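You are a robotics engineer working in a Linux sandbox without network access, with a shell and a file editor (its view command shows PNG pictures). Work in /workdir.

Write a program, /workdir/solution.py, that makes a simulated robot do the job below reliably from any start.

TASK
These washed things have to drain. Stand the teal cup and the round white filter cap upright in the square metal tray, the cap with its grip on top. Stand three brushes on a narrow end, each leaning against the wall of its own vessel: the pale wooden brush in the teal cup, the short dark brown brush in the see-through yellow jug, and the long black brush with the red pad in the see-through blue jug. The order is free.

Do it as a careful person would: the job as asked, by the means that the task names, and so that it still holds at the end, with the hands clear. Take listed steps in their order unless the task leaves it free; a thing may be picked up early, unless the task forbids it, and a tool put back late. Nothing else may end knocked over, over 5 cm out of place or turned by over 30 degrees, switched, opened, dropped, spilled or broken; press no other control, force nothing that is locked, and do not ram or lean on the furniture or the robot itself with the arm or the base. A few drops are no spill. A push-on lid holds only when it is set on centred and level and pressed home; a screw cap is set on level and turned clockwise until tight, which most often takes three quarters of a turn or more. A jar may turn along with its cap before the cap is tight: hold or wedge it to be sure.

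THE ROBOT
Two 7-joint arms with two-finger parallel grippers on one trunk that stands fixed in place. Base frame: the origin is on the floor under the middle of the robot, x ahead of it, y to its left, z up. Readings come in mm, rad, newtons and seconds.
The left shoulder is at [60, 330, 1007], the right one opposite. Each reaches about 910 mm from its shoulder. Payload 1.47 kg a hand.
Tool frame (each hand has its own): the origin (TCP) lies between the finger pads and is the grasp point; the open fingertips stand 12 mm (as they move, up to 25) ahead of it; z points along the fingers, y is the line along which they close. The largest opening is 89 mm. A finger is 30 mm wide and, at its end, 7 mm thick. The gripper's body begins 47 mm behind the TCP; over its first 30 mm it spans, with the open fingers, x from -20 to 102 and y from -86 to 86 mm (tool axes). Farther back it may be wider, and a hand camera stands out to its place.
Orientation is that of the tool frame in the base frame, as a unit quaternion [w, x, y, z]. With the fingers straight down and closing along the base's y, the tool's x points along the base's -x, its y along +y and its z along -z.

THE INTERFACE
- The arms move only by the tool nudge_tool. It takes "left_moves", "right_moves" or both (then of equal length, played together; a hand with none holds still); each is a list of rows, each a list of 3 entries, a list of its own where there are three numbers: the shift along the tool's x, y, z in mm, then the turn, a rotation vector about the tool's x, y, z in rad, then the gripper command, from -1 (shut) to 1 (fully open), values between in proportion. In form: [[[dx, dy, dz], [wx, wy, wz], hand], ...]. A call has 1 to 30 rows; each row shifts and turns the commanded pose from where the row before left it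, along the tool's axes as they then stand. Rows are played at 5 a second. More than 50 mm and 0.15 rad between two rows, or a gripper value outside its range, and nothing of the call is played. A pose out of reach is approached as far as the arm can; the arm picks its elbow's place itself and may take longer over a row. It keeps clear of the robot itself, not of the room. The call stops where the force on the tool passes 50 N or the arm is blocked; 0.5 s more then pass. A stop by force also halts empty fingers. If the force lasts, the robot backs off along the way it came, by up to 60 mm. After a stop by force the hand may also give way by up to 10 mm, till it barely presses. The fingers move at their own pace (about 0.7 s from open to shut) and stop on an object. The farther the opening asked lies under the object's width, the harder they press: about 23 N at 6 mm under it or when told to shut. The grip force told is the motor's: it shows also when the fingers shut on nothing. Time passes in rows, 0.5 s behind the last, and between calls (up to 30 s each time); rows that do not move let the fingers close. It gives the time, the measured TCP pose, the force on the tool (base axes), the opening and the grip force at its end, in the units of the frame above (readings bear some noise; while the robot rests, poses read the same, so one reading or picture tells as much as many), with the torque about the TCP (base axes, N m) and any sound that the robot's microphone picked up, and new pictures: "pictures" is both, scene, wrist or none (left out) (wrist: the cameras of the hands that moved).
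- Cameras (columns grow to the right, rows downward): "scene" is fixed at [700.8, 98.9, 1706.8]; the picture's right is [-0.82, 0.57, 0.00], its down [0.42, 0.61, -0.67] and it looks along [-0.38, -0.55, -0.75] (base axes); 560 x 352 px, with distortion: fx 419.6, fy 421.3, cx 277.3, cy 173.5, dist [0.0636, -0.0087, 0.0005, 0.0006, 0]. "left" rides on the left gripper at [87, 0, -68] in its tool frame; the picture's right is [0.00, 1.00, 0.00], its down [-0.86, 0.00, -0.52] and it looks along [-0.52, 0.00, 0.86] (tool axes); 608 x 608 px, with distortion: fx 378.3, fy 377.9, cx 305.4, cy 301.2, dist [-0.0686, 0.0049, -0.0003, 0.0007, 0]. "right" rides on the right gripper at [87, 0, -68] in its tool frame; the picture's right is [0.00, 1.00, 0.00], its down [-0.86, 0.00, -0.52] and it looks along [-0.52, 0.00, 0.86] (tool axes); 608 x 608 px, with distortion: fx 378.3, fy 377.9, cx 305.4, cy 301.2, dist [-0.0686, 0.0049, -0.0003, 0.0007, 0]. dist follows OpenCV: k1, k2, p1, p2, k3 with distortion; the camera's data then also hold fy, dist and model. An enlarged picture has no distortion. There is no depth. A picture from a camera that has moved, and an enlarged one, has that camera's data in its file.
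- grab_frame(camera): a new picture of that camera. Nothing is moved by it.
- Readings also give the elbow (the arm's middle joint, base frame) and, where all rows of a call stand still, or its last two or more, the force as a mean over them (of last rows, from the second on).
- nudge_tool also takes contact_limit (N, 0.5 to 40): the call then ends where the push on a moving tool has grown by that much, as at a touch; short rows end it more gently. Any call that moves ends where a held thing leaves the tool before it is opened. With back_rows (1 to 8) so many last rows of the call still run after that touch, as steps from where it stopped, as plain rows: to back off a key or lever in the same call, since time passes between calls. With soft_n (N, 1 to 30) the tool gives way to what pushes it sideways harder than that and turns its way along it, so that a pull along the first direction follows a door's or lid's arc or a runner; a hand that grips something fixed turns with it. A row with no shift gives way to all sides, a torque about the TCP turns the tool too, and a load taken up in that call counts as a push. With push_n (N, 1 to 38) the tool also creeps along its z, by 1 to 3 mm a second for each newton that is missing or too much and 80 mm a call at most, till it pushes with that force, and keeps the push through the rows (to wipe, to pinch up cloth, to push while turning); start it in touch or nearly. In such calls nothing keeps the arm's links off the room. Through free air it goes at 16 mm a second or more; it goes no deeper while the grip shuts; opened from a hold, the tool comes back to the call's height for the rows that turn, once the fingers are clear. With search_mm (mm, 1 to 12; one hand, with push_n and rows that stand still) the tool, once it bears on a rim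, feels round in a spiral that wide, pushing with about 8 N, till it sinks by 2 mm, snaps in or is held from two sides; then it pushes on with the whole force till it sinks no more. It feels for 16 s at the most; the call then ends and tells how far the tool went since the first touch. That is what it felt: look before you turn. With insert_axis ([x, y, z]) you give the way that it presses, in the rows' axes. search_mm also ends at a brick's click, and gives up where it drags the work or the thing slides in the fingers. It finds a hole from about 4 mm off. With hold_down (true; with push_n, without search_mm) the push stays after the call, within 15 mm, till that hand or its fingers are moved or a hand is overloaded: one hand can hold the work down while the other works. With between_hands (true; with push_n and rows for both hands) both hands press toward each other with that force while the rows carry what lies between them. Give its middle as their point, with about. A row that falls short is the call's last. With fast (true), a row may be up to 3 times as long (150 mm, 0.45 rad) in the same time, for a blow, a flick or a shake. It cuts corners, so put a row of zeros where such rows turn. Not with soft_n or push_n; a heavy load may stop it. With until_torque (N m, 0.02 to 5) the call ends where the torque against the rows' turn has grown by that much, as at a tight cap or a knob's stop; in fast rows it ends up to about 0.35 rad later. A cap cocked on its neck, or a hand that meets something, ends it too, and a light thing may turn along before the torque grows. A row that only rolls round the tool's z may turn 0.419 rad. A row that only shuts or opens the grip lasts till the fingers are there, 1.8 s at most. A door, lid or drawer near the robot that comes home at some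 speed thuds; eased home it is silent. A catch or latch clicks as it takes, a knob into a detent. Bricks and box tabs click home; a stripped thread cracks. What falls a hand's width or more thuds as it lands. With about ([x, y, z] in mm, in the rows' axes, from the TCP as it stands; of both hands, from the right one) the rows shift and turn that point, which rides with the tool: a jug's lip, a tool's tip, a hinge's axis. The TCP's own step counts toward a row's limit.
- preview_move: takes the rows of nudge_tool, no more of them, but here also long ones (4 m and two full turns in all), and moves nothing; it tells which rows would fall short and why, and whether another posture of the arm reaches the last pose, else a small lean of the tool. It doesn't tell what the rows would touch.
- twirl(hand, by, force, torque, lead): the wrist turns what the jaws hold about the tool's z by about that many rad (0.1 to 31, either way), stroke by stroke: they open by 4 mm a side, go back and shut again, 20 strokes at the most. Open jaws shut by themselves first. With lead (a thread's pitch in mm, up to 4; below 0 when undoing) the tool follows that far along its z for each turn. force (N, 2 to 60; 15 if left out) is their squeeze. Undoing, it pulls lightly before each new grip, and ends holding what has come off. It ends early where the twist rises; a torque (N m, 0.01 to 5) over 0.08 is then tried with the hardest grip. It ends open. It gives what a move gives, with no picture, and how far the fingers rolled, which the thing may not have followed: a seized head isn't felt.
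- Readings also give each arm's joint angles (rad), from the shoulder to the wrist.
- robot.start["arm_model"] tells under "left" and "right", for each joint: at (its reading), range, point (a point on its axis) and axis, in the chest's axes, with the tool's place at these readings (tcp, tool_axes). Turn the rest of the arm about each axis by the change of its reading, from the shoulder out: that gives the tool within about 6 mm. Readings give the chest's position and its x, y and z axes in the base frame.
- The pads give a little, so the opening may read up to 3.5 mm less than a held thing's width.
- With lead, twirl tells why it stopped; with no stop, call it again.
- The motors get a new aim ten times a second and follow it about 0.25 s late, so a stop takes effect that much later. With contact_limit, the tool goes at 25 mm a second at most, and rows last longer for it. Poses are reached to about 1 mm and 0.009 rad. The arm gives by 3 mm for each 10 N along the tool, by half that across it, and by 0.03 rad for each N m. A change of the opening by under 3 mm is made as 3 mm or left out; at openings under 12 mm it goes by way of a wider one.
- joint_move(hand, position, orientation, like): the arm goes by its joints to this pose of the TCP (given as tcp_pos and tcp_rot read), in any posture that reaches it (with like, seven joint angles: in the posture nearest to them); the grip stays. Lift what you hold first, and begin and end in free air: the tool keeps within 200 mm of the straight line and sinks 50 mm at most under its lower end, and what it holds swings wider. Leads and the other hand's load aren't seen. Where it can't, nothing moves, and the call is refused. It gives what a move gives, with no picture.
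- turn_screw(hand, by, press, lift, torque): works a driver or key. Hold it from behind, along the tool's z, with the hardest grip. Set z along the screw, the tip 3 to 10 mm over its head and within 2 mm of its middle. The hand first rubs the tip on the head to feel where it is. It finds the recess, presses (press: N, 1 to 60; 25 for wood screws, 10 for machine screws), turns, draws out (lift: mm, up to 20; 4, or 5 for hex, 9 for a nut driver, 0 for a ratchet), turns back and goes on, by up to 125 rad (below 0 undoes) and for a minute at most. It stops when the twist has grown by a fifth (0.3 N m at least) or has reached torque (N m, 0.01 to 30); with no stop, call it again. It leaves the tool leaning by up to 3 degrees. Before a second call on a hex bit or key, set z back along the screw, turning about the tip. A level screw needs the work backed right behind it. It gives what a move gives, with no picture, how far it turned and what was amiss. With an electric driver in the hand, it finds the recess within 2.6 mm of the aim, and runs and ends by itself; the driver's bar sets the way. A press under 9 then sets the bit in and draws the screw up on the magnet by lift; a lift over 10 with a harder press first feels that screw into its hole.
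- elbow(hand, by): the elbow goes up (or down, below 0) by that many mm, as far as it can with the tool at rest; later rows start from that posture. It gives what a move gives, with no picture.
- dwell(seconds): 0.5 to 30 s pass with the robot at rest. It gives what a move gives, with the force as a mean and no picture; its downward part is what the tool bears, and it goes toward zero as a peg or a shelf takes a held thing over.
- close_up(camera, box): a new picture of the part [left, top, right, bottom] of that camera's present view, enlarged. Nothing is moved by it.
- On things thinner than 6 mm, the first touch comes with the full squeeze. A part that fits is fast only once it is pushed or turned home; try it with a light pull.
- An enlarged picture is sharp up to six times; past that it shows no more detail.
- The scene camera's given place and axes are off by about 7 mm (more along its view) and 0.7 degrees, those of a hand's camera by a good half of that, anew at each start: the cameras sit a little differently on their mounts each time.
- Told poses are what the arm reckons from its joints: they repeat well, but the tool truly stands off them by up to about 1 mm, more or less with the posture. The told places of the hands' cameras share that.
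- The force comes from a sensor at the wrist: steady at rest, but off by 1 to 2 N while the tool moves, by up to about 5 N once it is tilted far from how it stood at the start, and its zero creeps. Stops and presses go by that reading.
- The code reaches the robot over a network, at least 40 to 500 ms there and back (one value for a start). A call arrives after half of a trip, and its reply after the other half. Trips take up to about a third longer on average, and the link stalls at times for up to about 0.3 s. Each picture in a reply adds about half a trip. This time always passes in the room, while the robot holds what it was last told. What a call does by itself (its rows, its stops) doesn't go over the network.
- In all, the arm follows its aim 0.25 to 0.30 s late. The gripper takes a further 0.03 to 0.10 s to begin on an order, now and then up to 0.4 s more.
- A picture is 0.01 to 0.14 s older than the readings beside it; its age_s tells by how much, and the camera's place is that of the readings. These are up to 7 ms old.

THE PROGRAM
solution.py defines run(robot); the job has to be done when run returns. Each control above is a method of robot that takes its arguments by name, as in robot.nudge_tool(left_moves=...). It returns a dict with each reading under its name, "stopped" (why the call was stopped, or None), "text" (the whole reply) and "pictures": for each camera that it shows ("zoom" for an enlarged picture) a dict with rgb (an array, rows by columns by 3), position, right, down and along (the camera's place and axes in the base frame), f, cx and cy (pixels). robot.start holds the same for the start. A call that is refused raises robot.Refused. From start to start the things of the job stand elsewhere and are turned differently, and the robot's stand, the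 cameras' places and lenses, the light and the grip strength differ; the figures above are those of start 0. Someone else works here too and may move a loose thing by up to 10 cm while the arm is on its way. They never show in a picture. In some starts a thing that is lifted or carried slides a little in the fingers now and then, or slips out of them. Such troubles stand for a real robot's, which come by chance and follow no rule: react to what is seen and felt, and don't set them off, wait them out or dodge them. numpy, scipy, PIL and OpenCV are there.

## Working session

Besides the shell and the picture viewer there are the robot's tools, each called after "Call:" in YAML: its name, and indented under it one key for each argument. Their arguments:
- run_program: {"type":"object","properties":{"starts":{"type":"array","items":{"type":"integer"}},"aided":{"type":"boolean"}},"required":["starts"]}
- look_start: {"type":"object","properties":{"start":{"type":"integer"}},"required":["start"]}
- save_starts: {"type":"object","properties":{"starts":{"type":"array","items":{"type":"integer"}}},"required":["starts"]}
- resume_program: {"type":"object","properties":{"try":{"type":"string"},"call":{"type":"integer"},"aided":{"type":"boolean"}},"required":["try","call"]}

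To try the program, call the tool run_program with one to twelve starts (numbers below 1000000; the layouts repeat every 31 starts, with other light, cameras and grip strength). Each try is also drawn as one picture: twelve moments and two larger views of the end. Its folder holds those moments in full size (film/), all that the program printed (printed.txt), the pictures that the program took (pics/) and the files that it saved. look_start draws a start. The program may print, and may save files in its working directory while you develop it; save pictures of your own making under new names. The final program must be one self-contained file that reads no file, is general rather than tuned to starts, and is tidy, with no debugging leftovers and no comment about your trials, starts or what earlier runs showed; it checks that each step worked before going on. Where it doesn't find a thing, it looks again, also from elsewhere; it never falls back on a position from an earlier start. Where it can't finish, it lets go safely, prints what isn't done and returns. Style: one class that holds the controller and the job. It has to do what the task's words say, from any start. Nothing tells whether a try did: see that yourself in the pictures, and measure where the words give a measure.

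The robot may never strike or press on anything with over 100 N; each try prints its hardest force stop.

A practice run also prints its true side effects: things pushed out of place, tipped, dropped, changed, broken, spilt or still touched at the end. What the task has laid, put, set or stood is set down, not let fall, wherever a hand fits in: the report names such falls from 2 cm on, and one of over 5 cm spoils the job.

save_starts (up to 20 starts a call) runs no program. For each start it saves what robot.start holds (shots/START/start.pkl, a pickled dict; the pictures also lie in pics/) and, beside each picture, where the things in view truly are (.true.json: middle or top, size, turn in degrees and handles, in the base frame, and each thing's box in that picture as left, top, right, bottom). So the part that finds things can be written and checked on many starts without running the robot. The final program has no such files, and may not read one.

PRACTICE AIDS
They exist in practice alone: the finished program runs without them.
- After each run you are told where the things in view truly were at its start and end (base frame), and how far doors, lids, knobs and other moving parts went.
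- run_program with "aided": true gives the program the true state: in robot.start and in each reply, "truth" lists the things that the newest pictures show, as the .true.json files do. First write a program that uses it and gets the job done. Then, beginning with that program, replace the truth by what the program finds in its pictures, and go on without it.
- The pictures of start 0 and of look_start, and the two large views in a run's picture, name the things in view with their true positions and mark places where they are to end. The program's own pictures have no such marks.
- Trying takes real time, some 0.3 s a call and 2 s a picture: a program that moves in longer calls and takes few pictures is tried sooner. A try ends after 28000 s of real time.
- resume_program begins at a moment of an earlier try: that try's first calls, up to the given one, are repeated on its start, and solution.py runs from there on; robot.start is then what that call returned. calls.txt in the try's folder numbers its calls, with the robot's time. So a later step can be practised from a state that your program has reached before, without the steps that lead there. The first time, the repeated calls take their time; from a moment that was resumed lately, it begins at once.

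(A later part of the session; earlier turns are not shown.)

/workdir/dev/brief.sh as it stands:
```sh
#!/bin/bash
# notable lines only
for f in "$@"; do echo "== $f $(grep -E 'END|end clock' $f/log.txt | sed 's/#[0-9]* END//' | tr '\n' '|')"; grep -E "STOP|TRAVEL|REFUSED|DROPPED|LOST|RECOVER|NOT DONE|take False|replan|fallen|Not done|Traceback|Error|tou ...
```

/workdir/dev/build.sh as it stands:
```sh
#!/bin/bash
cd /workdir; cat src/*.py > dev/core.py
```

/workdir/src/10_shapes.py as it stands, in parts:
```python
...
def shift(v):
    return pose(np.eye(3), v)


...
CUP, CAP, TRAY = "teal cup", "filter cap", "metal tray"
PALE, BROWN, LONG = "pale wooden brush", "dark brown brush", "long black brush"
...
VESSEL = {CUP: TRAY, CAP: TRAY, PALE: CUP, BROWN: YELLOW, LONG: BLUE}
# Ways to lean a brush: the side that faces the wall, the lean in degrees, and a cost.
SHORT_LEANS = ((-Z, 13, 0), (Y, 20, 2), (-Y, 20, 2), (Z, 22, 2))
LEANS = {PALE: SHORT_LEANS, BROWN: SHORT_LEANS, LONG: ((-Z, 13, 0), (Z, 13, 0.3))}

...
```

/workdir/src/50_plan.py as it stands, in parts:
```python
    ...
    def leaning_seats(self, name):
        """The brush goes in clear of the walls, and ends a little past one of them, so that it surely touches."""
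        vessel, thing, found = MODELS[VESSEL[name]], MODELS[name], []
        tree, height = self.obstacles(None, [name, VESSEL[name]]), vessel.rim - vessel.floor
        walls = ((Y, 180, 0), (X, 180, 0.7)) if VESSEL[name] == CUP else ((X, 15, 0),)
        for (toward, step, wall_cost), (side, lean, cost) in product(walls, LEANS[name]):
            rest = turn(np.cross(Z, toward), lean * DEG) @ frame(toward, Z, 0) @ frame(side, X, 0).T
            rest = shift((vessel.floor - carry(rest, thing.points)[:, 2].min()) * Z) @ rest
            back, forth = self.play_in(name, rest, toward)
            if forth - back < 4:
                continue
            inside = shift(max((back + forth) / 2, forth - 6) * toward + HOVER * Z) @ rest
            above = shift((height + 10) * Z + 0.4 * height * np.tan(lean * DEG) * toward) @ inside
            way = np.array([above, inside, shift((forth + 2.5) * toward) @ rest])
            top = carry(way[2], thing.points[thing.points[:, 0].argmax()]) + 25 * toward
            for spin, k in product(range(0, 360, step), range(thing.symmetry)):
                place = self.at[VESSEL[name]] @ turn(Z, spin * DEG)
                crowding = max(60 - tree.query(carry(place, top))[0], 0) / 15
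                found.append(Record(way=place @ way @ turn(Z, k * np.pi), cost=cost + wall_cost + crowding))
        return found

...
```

```bash
cd /workdir && N=22 dev/brief.sh runs/014_start*
```

```text
== runs/014_start17  pale est L12b F1 G-0 true L13b F-0 G-1| brown est L16b F-1 G-3 true L16b F0 G-0| long est L14k F1 G-2 true L13k F-0 G0|end clock 545.3 cpu 89|
#41    see cup rs m0.68 mv76.8 e(1,1,2)
#50   take False
#156    see brown ls m0.14 mv14.3 e(15,-1,2)
#178    see yel sll m0.54 mv10.5 e(1,2,2)
#197    load long prior m0.24 e(-2,-1,8) tilt 103/102 APPLIED e(-1,-1,2) tilt 102/102
== runs/014_start18  pale est L12b F0 G1 true L12b F0 G-0| brown est L13b F0 G4 true L14b F1 G-1| long est L11k F-1 G0 true L12k F1 G0|end clock 485.6 cpu 93|
#37    see cup ls m0.61 mv58.0 e(-1,1,-0)
#45   take False
#122    load pale prior m0.42 e(-1,-0,-2) tilt 77/77 APPLIED e(-1,-1,-2) tilt 77/77
#154    load long prior m0.40 e(-1,1,-4) tilt 103/103 APPLIED e(0,2,-4) tilt 104/103
#172 PLAN brown left ->None cost 4.9 tilt 15 of brown
#184    load brown prior m0.24 e(-1,-0,-1) APPLIED e(0,-0,1)
#199   put brown NOT DONE
#214    load brown prior m0.35 e(-1,-1,-1) tilt 77/77 APPLIED e(-1,1,-1) tilt 78/77
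== runs/014_start25  pale est L10b F1 G-1 true L10b F1 G-1| brown est L8b F-1 G3 true L14b F1 G-1| long est L14k F0 G-2 true L14k F1 G-0|end clock 561.2 cpu 92|
#109    load pale prior m0.27 e(-4,-1,1) tilt 77/83 APPLIED e(1,0,0) tilt 80/83
#144    load long prior m0.36 e(0,-0,4) tilt 103/102 APPLIED e(1,-0,-2) tilt 102/102
#160 PLAN brown left ->None cost 2.0 tilt 25 of brown
#176    load brown prior m0.35 e(0,-0,2) tilt 0/3 APPLIED e(0,-0,-3) tilt 1/3
#187   put brown NOT DONE
#202    load brown prior m0.51 e(-0,-0,0) tilt 77/77 APPLIED e(1,1,-0) tilt 77/77
== runs/014_start5  pale est L13b F2 G3 true L13b F1 G2| brown est L13b F-3 G-1 true L15b F1 G0| long est L14k F-0 G0 true L14k F1 G1|end clock 414.7 cpu 77|
#44    load cup prior m0.47 e(-1,-1,4) tilt 0/3 APPLIED e(-0,-1,6) tilt 3/3
#112    load pale prior m0.36 e(-1,1,3) tilt 77/77 APPLIED e(-2,1,2) tilt 78/77
#140    load brown prior m0.26 e(-2,-2,-1) tilt 77/79 APPLIED e(1,0,0) tilt 82/79
```

```bash
cd /workdir && python - <<'EOF'
def sub(path,old,new):
    s=open(path).read(); assert s.count(old)==1,(path,old,s.count(old)); open(path,'w').write(s.replace(old,new))
p='src/10_shapes.py'
sub(p,'''SHORT_LEANS = ((-Z, 13, 0), (Y, 20, 2), (-Y, 20, 2), (Z, 22, 2))
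LEANS = {PALE: SHORT_LEANS, BROWN: SHORT_LEANS, LONG: ((-Z, 13, 0), (Z, 13, 0.3))}''',
'''LEANS = {PALE: ((-Z, 13, 0), (Y, 20, 2), (-Y, 20, 2), (Z, 22, 2)),
         BROWN: ((-Z, 15, 0), (Y, 20, 2), (-Y, 20, 2), (Z, 22, 2)),
         LONG: ((-Z, 13, 0), (Z, 13, 0.3))}''')
p='src/50_plan.py'
sub(p,'''        """The brush goes in clear of the walls, and ends a little past one of them, so that it surely touches."""
''','''        """The brush goes in clear of the walls and then up to one; the cup's it nudges, to be sure of touching."""
''')
sub(p,'''        walls = ((Y, 180, 0), (X, 180, 0.7)) if VESSEL[name] == CUP else ((X, 15, 0),)
''','''        walls, nudge = (((Y, 180, 0), (X, 180, 0.7)), 2.5) if VESSEL[name] == CUP else (((X, 15, 0),), -1.5)
''')
sub(p,'shift((forth + 2.5) * toward)','shift((forth + nudge) * toward)')
EOF
bash dev/build.sh; rm -rf runs/00*/pics runs/01[0-2]*/pics
```

```text
(no output)
```

Call:
run_program:
  starts: [100,101,102,103,104,105,106,107,108,109]
  aided: true

```text
start 100: the program ran to its end; ended at 441 s after 218 calls; force stops 0; side effects: none; picture: runs/015_start100/film.png
truly, at the start (base frame, mm): clothes brush middle [565.0, -76.0, 915.0], turned 89.0 degrees; catch jug middle [825.0, -34.0, 962.0], turned -1.0 degrees; suede brush middle [678.0, 25.0, 926.0], turned -34.0 degrees; measuring jug middle [702.0, 165.0, 955.0], turned -79.0 degrees; steam water cup middle [674.0, -91.0, 938.0], turned -1.0 degrees; steel tray middle [781.0, -304.0, 927.0], turned -109.0 degrees; pump filter middle [598.0, -339.0, 924.0], turned -1.0 degrees; collar brush middle [522.0, -307.0, 926.0], turned -104.0 degrees
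truly, at the end (base frame, mm): clothes brush middle [774.0, -42.0, 1030.0], turned -167.0 degrees; catch jug middle [822.0, -34.0, 962.0], turned 1.0 degrees; suede brush middle [703.0, 186.0, 957.0], turned -151.0 degrees; measuring jug middle [702.0, 165.0, 955.0], turned -79.0 degrees; steam water cup middle [759.0, -323.0, 942.0], turned -20.0 degrees; steel tray middle [781.0, -304.0, 927.0], turned -109.0 degrees; pump filter middle [759.0, -238.0, 928.0], turned -49.0 degrees; collar brush middle [765.0, -308.0, 971.0], turned -110.0 degrees
truly, parts that move: detergent pump slides from 0 (shut) to 18 (open) mm: -0 at the start, -0 to -0 on the way, -0 at the end; softener pump slides from 0 (shut) to 18 (open) mm: -0 at the start, -0 to -0 on the way, -0 at the end; water distiller switch turns from -7 (shut) to 7 (open) degrees: -7 at the start, -7 to -7 on the way, -7 at the end; water distiller head turns from 0 (shut) to 100 (open) degrees: -0 at the start, -0 to -0 on the way, -0 at the end; dial turns from 0 (shut) to 355 (open) degrees: 0 at the start, 0 to 0 on the way, 0 at the end; oxy bleach pump slides from 0 (shut) to 18 (open) mm: -0 at the start, -0 to -0 on the way, -0 at the end; top rag chest drawer slides from 0 (shut) to 475 (open) mm: 0 at the start, 0 to 0 on the way, 0 at the end; second rag chest drawer slides from 0 (shut) to 475 (open) mm: 0 at the start, 0 to 0 on the way, 0 at the end

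start 101: the program ran to its end; ended at 488 s after 234 calls; force stops 0; side effects: none; picture: runs/015_start101/film.png
truly, at the start (base frame, mm): clothes brush middle [540.0, -94.0, 902.0], turned 90.0 degrees; catch jug middle [788.0, 0.0, 949.0], turned -85.0 degrees; suede brush middle [613.0, 54.0, 912.0], turned 93.0 degrees; measuring jug middle [766.0, 179.0, 941.0], turned -42.0 degrees; steam water cup middle [650.0, -106.0, 924.0], turned 0.0 degrees; steel tray middle [771.0, -323.0, 914.0], turned -76.0 degrees; pump filter middle [576.0, -340.0, 910.0], turned 80.0 degrees; collar brush middle [570.0, -266.0, 912.0], turned 0.0 degrees
truly, at the end (base frame, mm): clothes brush middle [758.0, 32.0, 1016.0], turned 154.0 degrees; catch jug middle [788.0, 0.0, 949.0], turned -85.0 degrees; suede brush middle [757.0, 197.0, 943.0], turned 47.0 degrees; measuring jug middle [766.0, 179.0, 941.0], turned -42.0 degrees; steam water cup middle [742.0, -314.0, 928.0], turned -61.0 degrees; steel tray middle [771.0, -323.0, 914.0], turned -76.0 degrees; pump filter middle [810.0, -256.0, 914.0], turned 44.0 degrees; collar brush middle [756.0, -305.0, 958.0], turned -151.0 degrees
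truly, parts that move: detergent pump slides from 0 (shut) to 18 (open) mm: -0 at the start, -0 to -0 on the way, -0 at the end; softener pump slides from 0 (shut) to 18 (open) mm: -0 at the start, -0 to -0 on the way, -0 at the end; water distiller switch turns from -7 (shut) to 7 (open) degrees: -7 at the start, -7 to -7 on the way, -7 at the end; dial turns from 0 (shut) to 355 (open) degrees: 0 at the start, 0 to 0 on the way, 0 at the end; water distiller head turns from 0 (shut) to 100 (open) degrees: -0 at the start, -0 to -0 on the way, -0 at the end; oxy bleach pump slides from 0 (shut) to 18 (open) mm: -0 at the start, -0 to -0 on the way, -0 at the end

start 102: the program ran to its end; ended at 551 s after 241 calls; force stops 0; side effects: none; picture: runs/015_start102/film.png
truly, at the start (base frame, mm): clothes brush middle [532.0, -41.0, 915.0], turned 89.0 degrees; catch jug middle [809.0, -24.0, 962.0], turned 111.0 degrees; suede brush middle [634.0, 101.0, 926.0], turned -47.0 degrees; measuring jug middle [706.0, 281.0, 955.0], turned -62.0 degrees; steam water cup middle [642.0, -55.0, 938.0], turned -1.0 degrees; steel tray middle [767.0, -283.0, 927.0], turned -170.0 degrees; pump filter middle [569.0, -291.0, 924.0], turned -125.0 degrees; collar brush middle [560.0, -214.0, 926.0], turned -1.0 degrees
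truly, at the end (base frame, mm): clothes brush middle [786.0, -49.0, 1030.0], turned -162.0 degrees; catch jug middle [808.0, -22.0, 962.0], turned 113.0 degrees; suede brush middle [704.0, 301.0, 957.0], turned -152.0 degrees; measuring jug middle [706.0, 281.0, 955.0], turned -62.0 degrees; steam water cup middle [739.0, -274.0, 942.0], turned -80.0 degrees; steel tray middle [767.0, -283.0, 927.0], turned -170.0 degrees; pump filter middle [834.0, -328.0, 928.0], turned -20.0 degrees; collar brush middle [755.0, -270.0, 971.0], turned -170.0 degrees; denim patch middle [267.0, -607.0, 906.0], its own corners [[200.0, -682.0, 906.0], [338.0, -673.0, 907.0], [332.0, -535.0, 906.0], [196.0, -545.0, 908.0]], 100% lying open
truly, parts that move: dial turns from 0 (shut) to 355 (open) degrees: 0 at the start, 0 to 0 on the way, 0 at the end; detergent pump slides from 0 (shut) to 18 (open) mm: -0 at the start, -0 to -0 on the way, -0 at the end; softener pump slides from 0 (shut) to 18 (open) mm: -0 at the start, -0 to -0 on the way, -0 at the end; water distiller switch turns from -7 (shut) to 7 (open) degrees: -7 at the start, -7 to -7 on the way, -7 at the end; water distiller head turns from 0 (shut) to 100 (open) degrees: -0 at the start, -0 to -0 on the way, -0 at the end; oxy bleach pump slides from 0 (shut) to 18 (open) mm: -0 at the start, -0 to -0 on the way, -0 at the end; top rag chest drawer slides from 0 (shut) to 475 (open) mm: 0 at the start, 0 to 0 on the way, 0 at the end; second rag chest drawer slides from 0 (shut) to 475 (open) mm: 0 at the start, 0 to 0 on the way, 0 at the end

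start 103: the program ran to its end; ended at 387 s after 200 calls; force stops 0; side effects: none; picture: runs/015_start103/film.png
truly, at the start (base frame, mm): clothes brush middle [370.0, -447.0, 904.0], turned 46.0 degrees; catch jug middle [616.0, -561.0, 951.0], turned -145.0 degrees; suede brush middle [554.0, -411.0, 914.0], turned 155.0 degrees; measuring jug middle [671.0, -358.0, 943.0], turned -60.0 degrees; steam water cup middle [441.0, -532.0, 926.0], turned -44.0 degrees; steel tray middle [403.0, -745.0, 916.0], turned -44.0 degrees; pump filter middle [165.0, -612.0, 912.0], turned -31.0 degrees; collar brush middle [272.0, -592.0, 914.0], turned -44.0 degrees
truly, at the end (base frame, mm): clothes brush middle [603.0, -561.0, 1018.0], turned -161.0 degrees; catch jug middle [616.0, -561.0, 951.0], turned -145.0 degrees; suede brush middle [671.0, -340.0, 946.0], turned -3.0 degrees; measuring jug middle [672.0, -357.0, 943.0], turned -61.0 degrees; steam water cup middle [350.0, -720.0, 930.0], turned -135.0 degrees; steel tray middle [403.0, -745.0, 916.0], turned -44.0 degrees; pump filter middle [463.0, -745.0, 916.0], turned 167.0 degrees; collar brush middle [322.0, -748.0, 960.0], turned -135.0 degrees
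truly, parts that move: dial turns from 0 (shut) to 355 (open) degrees: 0 at the start, 0 to 0 on the way, 0 at the end; softener pump slides from 0 (shut) to 18 (open) mm: -0 at the start, -0 to -0 on the way, -0 at the end; detergent pump slides from 0 (shut) to 18 (open) mm: -0 at the start, -0 to -0 on the way, -0 at the end; oxy bleach pump slides from 0 (shut) to 18 (open) mm: -0 at the start, -0 to -0 on the way, -0 at the end; top rag chest drawer slides from 0 (shut) to 475 (open) mm: 0 at the start, 0 to 0 on the way, 0 at the end; second rag chest drawer slides from 0 (shut) to 475 (open) mm: 0 at the start, 0 to 0 on the way, 0 at the end; water distiller switch turns from -7 (shut) to 7 (open) degrees: -7 at the start, -7 to -7 on the way, -7 at the end; water distiller head turns from 0 (shut) to 100 (open) degrees: -0 at the start, -0 to -0 on the way, -0 at the end

start 104: the program ran to its end; ended at 430 s after 219 calls; force stops 0; side effects: none; picture: runs/015_start104/film.png
truly, at the start (base frame, mm): clothes brush middle [531.0, -31.0, 908.0], turned 91.0 degrees; catch jug middle [797.0, -17.0, 955.0], turned -82.0 degrees; suede brush middle [659.0, 126.0, 918.0], turned 164.0 degrees; measuring jug middle [684.0, 264.0, 948.0], turned 58.0 degrees; steam water cup middle [641.0, -41.0, 931.0], turned 1.0 degrees; steel tray middle [776.0, -288.0, 920.0], turned -2.0 degrees; pump filter middle [577.0, -293.0, 916.0], turned 1.0 degrees; collar brush middle [565.0, -203.0, 918.0], turned 1.0 degrees
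truly, at the end (base frame, mm): clothes brush middle [765.0, 13.0, 1022.0], turned 159.0 degrees; catch jug middle [796.0, -17.0, 955.0], turned -82.0 degrees; suede brush middle [680.0, 251.0, 950.0], turned 26.0 degrees; measuring jug middle [684.0, 264.0, 948.0], turned 58.0 degrees; steam water cup middle [768.0, -318.0, 935.0], turned -18.0 degrees; steel tray middle [776.0, -288.0, 920.0], turned -2.0 degrees; pump filter middle [792.0, -233.0, 920.0], turned -2.0 degrees; collar brush middle [805.0, -331.0, 964.0], turned 161.0 degrees; denim patch middle [287.0, -606.0, 899.0], its own corners [[222.0, -683.0, 898.0], [359.0, -669.0, 900.0], [349.0, -532.0, 899.0], [213.0, -546.0, 901.0]], 100% lying open
truly, parts that move: detergent pump slides from 0 (shut) to 18 (open) mm: -0 at the start, -0 to -0 on the way, -0 at the end; softener pump slides from 0 (shut) to 18 (open) mm: -0 at the start, -0 to -0 on the way, -0 at the end; water distiller head turns from 0 (shut) to 100 (open) degrees: -0 at the start, -0 to -0 on the way, -0 at the end; water distiller switch turns from -7 (shut) to 7 (open) degrees: -7 at the start, -7 to -7 on the way, -7 at the end; dial turns from 0 (shut) to 355 (open) degrees: 0 at the start, 0 to 0 on the way, 0 at the end; oxy bleach pump slides from 0 (shut) to 18 (open) mm: -0 at the start, -0 to -0 on the way, -0 at the end; top rag chest drawer slides from 0 (shut) to 475 (open) mm: 0 at the start, 0 to 0 on the way, 0 at the end; second rag chest drawer slides from 0 (shut) to 475 (open) mm: 0 at the start, 0 to 0 on the way, 0 at the end

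start 105: the program ran to its end; ended at 512 s after 262 calls; force stops 0; side effects: none; picture: runs/015_start105/film.png
truly, at the start (base frame, mm): clothes brush middle [603.0, -13.0, 917.0], turned 96.0 degrees; catch jug middle [870.0, 73.0, 964.0], turned -167.0 degrees; suede brush middle [707.0, 104.0, 927.0], turned -118.0 degrees; measuring jug middle [785.0, 251.0, 956.0], turned -141.0 degrees; steam water cup middle [713.0, -13.0, 939.0], turned 6.0 degrees; steel tray middle [854.0, -226.0, 929.0], turned -160.0 degrees; pump filter middle [651.0, -265.0, 925.0], turned 178.0 degrees; collar brush middle [621.0, -182.0, 927.0], turned -4.0 degrees
truly, at the end (base frame, mm): clothes brush middle [856.0, 70.0, 1031.0], turned -165.0 degrees; catch jug middle [870.0, 73.0, 964.0], turned -167.0 degrees; suede brush middle [805.0, 268.0, 958.0], turned 23.0 degrees; measuring jug middle [785.0, 252.0, 956.0], turned -140.0 degrees; steam water cup middle [836.0, -204.0, 943.0], turned 19.0 degrees; steel tray middle [854.0, -226.0, 929.0], turned -160.0 degrees; pump filter middle [821.0, -297.0, 929.0], turned -159.0 degrees; collar brush middle [873.0, -190.0, 973.0], turned -161.0 degrees; denim patch middle [410.0, -607.0, 908.0], its own corners [[352.0, -690.0, 907.0], [487.0, -663.0, 909.0], [465.0, -528.0, 908.0], [331.0, -554.0, 909.0]], 100% lying open
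truly, parts that move: label printer word dial turns from 0 (shut) to 180 (open) degrees: 0 at the start, 0 to 0 on the way, 0 at the end; detergent pump slides from 0 (shut) to 18 (open) mm: -0 at the start, -0 to -0 on the way, -0 at the end; softener pump slides from 0 (shut) to 18 (open) mm: -0 at the start, -0 to -0 on the way, -0 at the end; water distiller switch turns from -7 (shut) to 7 (open) degrees: -7 at the start, -7 to -7 on the way, -7 at the end; dial turns from 0 (shut) to 355 (open) degrees: 0 at the start, 0 to 0 on the way, 0 at the end; oxy bleach pump slides from 0 (shut) to 18 (open) mm: -0 at the start, -0 to -0 on the way, -0 at the end; top rag chest drawer slides from 0 (shut) to 475 (open) mm: 0 at the start, 0 to 0 on the way, 0 at the end; second rag chest drawer slides from 0 (shut) to 475 (open) mm: 0 at the start, 0 to 0 on the way, 0 at the end

start 106: the program ran to its end; ended at 457 s after 235 calls; force stops 0; side effects: none; picture: runs/015_start106/film.png
truly, at the start (base frame, mm): clothes brush middle [510.0, -65.0, 915.0], turned 89.0 degrees; catch jug middle [788.0, -56.0, 962.0], turned -116.0 degrees; suede brush middle [612.0, 12.0, 925.0], turned -3.0 degrees; measuring jug middle [675.0, 165.0, 955.0], turned 107.0 degrees; steam water cup middle [620.0, -81.0, 938.0], turned -1.0 degrees; steel tray middle [735.0, -264.0, 927.0], turned -1.0 degrees; pump filter middle [551.0, -308.0, 923.0], turned 106.0 degrees; collar brush middle [468.0, -261.0, 925.0], turned 91.0 degrees
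truly, at the end (base frame, mm): clothes brush middle [769.0, -26.0, 1030.0], turned 153.0 degrees; catch jug middle [788.0, -56.0, 962.0], turned -116.0 degrees; suede brush middle [684.0, 142.0, 956.0], turned 124.0 degrees; measuring jug middle [675.0, 165.0, 955.0], turned 107.0 degrees; steam water cup middle [710.0, -278.0, 942.0], turned -77.0 degrees; steel tray middle [735.0, -264.0, 927.0], turned -1.0 degrees; pump filter middle [792.0, -211.0, 927.0], turned 28.0 degrees; collar brush middle [727.0, -275.0, 971.0], turned -167.0 degrees
truly, parts that move: dial turns from 0 (shut) to 355 (open) degrees: 0 at the start, 0 to 0 on the way, 0 at the end; detergent pump slides from 0 (shut) to 18 (open) mm: -0 at the start, -0 to -0 on the way, -0 at the end; softener pump slides from 0 (shut) to 18 (open) mm: -0 at the start, -0 to -0 on the way, -0 at the end; water distiller switch turns from -7 (shut) to 7 (open) degrees: -7 at the start, -7 to -7 on the way, -7 at the end; oxy bleach pump slides from 0 (shut) to 18 (open) mm: -0 at the start, -0 to -0 on the way, -0 at the end; water distiller head turns from 0 (shut) to 100 (open) degrees: -0 at the start, -0 to -0 on the way, -0 at the end

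start 107: the program ran to its end; ended at 455 s after 216 calls; force stops 0; side effects: none; picture: runs/015_start107/film.png
truly, at the start (base frame, mm): clothes brush middle [555.0, -12.0, 909.0], turned 93.0 degrees; catch jug middle [822.0, 10.0, 956.0], turned 3.0 degrees; suede brush middle [670.0, 101.0, 920.0], turned -49.0 degrees; measuring jug middle [724.0, 300.0, 949.0], turned 39.0 degrees; steam water cup middle [666.0, -19.0, 932.0], turned 3.0 degrees; steel tray middle [794.0, -193.0, 921.0], turned 3.0 degrees; pump filter middle [645.0, -268.0, 918.0], turned -71.0 degrees; collar brush middle [538.0, -232.0, 920.0], turned 102.0 degrees
truly, at the end (base frame, mm): clothes brush middle [830.0, 16.0, 1025.0], turned 20.0 degrees; catch jug middle [823.0, 8.0, 956.0], turned 6.0 degrees; suede brush middle [716.0, 293.0, 952.0], turned -139.0 degrees; measuring jug middle [724.0, 300.0, 949.0], turned 39.0 degrees; steam water cup middle [785.0, -223.0, 936.0], turned -10.0 degrees; steel tray middle [794.0, -193.0, 921.0], turned 3.0 degrees; pump filter middle [805.0, -137.0, 922.0], turned -28.0 degrees; collar brush middle [823.0, -231.0, 966.0], turned 165.0 degrees; denim patch middle [326.0, -593.0, 900.0], its own corners [[264.0, -672.0, 900.0], [400.0, -654.0, 901.0], [387.0, -517.0, 900.0], [251.0, -535.0, 902.0]], 100% lying open
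truly, parts that move: dial turns from 0 (shut) to 355 (open) degrees: 0 at the start, 0 to 0 on the way, 0 at the end; detergent pump slides from 0 (shut) to 18 (open) mm: -0 at the start, -0 to -0 on the way, -0 at the end; softener pump slides from 0 (shut) to 18 (open) mm: -0 at the start, -0 to -0 on the way, -0 at the end; water distiller switch turns from -7 (shut) to 7 (open) degrees: -7 at the start, -7 to -7 on the way, -7 at the end; oxy bleach pump slides from 0 (shut) to 18 (open) mm: -0 at the start, -0 to -0 on the way, -0 at the end; water distiller head turns from 0 (shut) to 100 (open) degrees: -0 at the start, -0 to -0 on the way, -0 at the end

start 108: the program ran to its end; ended at 422 s after 197 calls; force stops 0; side effects: none; picture: runs/015_start108/film.png
truly, at the start (base frame, mm): clothes brush middle [409.0, 412.0, 914.0], turned 141.0 degrees; catch jug middle [530.0, 636.0, 961.0], turned 149.0 degrees; suede brush middle [368.0, 595.0, 924.0], turned 8.0 degrees; measuring jug middle [290.0, 782.0, 953.0], turned 176.0 degrees; steam water cup middle [488.0, 489.0, 936.0], turned 51.0 degrees; steel tray middle [730.0, 421.0, 926.0], turned 145.0 degrees; pump filter middle [601.0, 239.0, 922.0], turned 30.0 degrees; collar brush middle [562.0, 326.0, 924.0], turned 51.0 degrees
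truly, at the end (base frame, mm): clothes brush middle [547.0, 594.0, 1028.0], turned -91.0 degrees; catch jug middle [532.0, 634.0, 961.0], turned 149.0 degrees; suede brush middle [314.0, 784.0, 956.0], turned -158.0 degrees; measuring jug middle [290.0, 782.0, 953.0], turned 176.0 degrees; steam water cup middle [705.0, 411.0, 940.0], turned -36.0 degrees; steel tray middle [730.0, 421.0, 926.0], turned 145.0 degrees; pump filter middle [717.0, 499.0, 926.0], turned 55.0 degrees; collar brush middle [714.0, 424.0, 970.0], turned -126.0 degrees; label printer middle [569.0, -457.0, 953.0], turned -129.0 degrees
truly, parts that move: label printer word dial turns from 0 (shut) to 180 (open) degrees: 0 at the start, 0 to 0 on the way, 0 at the end; label printer switch turns from -7 (shut) to 7 (open) degrees: -7 at the start, -7 to -7 on the way, -7 at the end; dial turns from 0 (shut) to 355 (open) degrees: 0 at the start, 0 to 0 on the way, 0 at the end; detergent pump slides from 0 (shut) to 18 (open) mm: -0 at the start, -0 to -0 on the way, -0 at the end; softener pump slides from 0 (shut) to 18 (open) mm: -0 at the start, -0 to -0 on the way, -0 at the end; water distiller switch turns from -7 (shut) to 7 (open) degrees: -7 at the start, -7 to -7 on the way, -7 at the end; water distiller head turns from 0 (shut) to 100 (open) degrees: -0 at the start, -0 to -0 on the way, -0 at the end; top rag chest drawer slides from 0 (shut) to 475 (open) mm: 0 at the start, 0 to 0 on the way, 0 at the end

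start 109: the program ran to its end; ended at 411 s after 212 calls; force stops 0; side effects: none; picture: runs/015_start109/film.png
truly, at the start (base frame, mm): clothes brush middle [595.0, -71.0, 902.0], turned 86.0 degrees; catch jug middle [868.0, -13.0, 949.0], turned -107.0 degrees; suede brush middle [714.0, 29.0, 912.0], turned -47.0 degrees; measuring jug middle [822.0, 162.0, 941.0], turned 50.0 degrees; steam water cup middle [711.0, -81.0, 924.0], turned -10.0 degrees; steel tray middle [797.0, -336.0, 914.0], turned 169.0 degrees; pump filter middle [618.0, -335.0, 910.0], turned -4.0 degrees; collar brush middle [546.0, -283.0, 912.0], turned -105.0 degrees
truly, at the end (base frame, mm): clothes brush middle [844.0, 13.0, 1016.0], turned 163.0 degrees; catch jug middle [867.0, -14.0, 949.0], turned -108.0 degrees; suede brush middle [820.0, 147.0, 944.0], turned 172.0 degrees; measuring jug middle [824.0, 161.0, 941.0], turned 49.0 degrees; steam water cup middle [778.0, -355.0, 928.0], turned -27.0 degrees; steel tray middle [797.0, -336.0, 914.0], turned 169.0 degrees; pump filter middle [847.0, -291.0, 914.0], turned -12.0 degrees; collar brush middle [786.0, -341.0, 958.0], turned -116.0 degrees; denim patch middle [301.0, -622.0, 893.0], its own corners [[230.0, -693.0, 892.0], [368.0, -691.0, 893.0], [370.0, -554.0, 893.0], [233.0, -556.0, 894.0]], 100% lying open
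truly, parts that move: detergent pump slides from 0 (shut) to 18 (open) mm: -0 at the start, -0 to -0 on the way, -0 at the end; softener pump slides from 0 (shut) to 18 (open) mm: -0 at the start, -0 to -0 on the way, -0 at the end; water distiller switch turns from -7 (shut) to 7 (open) degrees: -7 at the start, -7 to -7 on the way, -7 at the end; dial turns from 0 (shut) to 355 (open) degrees: 0 at the start, 0 to 0 on the way, 0 at the end; oxy bleach pump slides from 0 (shut) to 18 (open) mm: -0 at the start, -0 to -0 on the way, -0 at the end; water distiller head turns from 0 (shut) to 100 (open) degrees: -0 at the start, -0 to -0 on the way, -0 at the end
```

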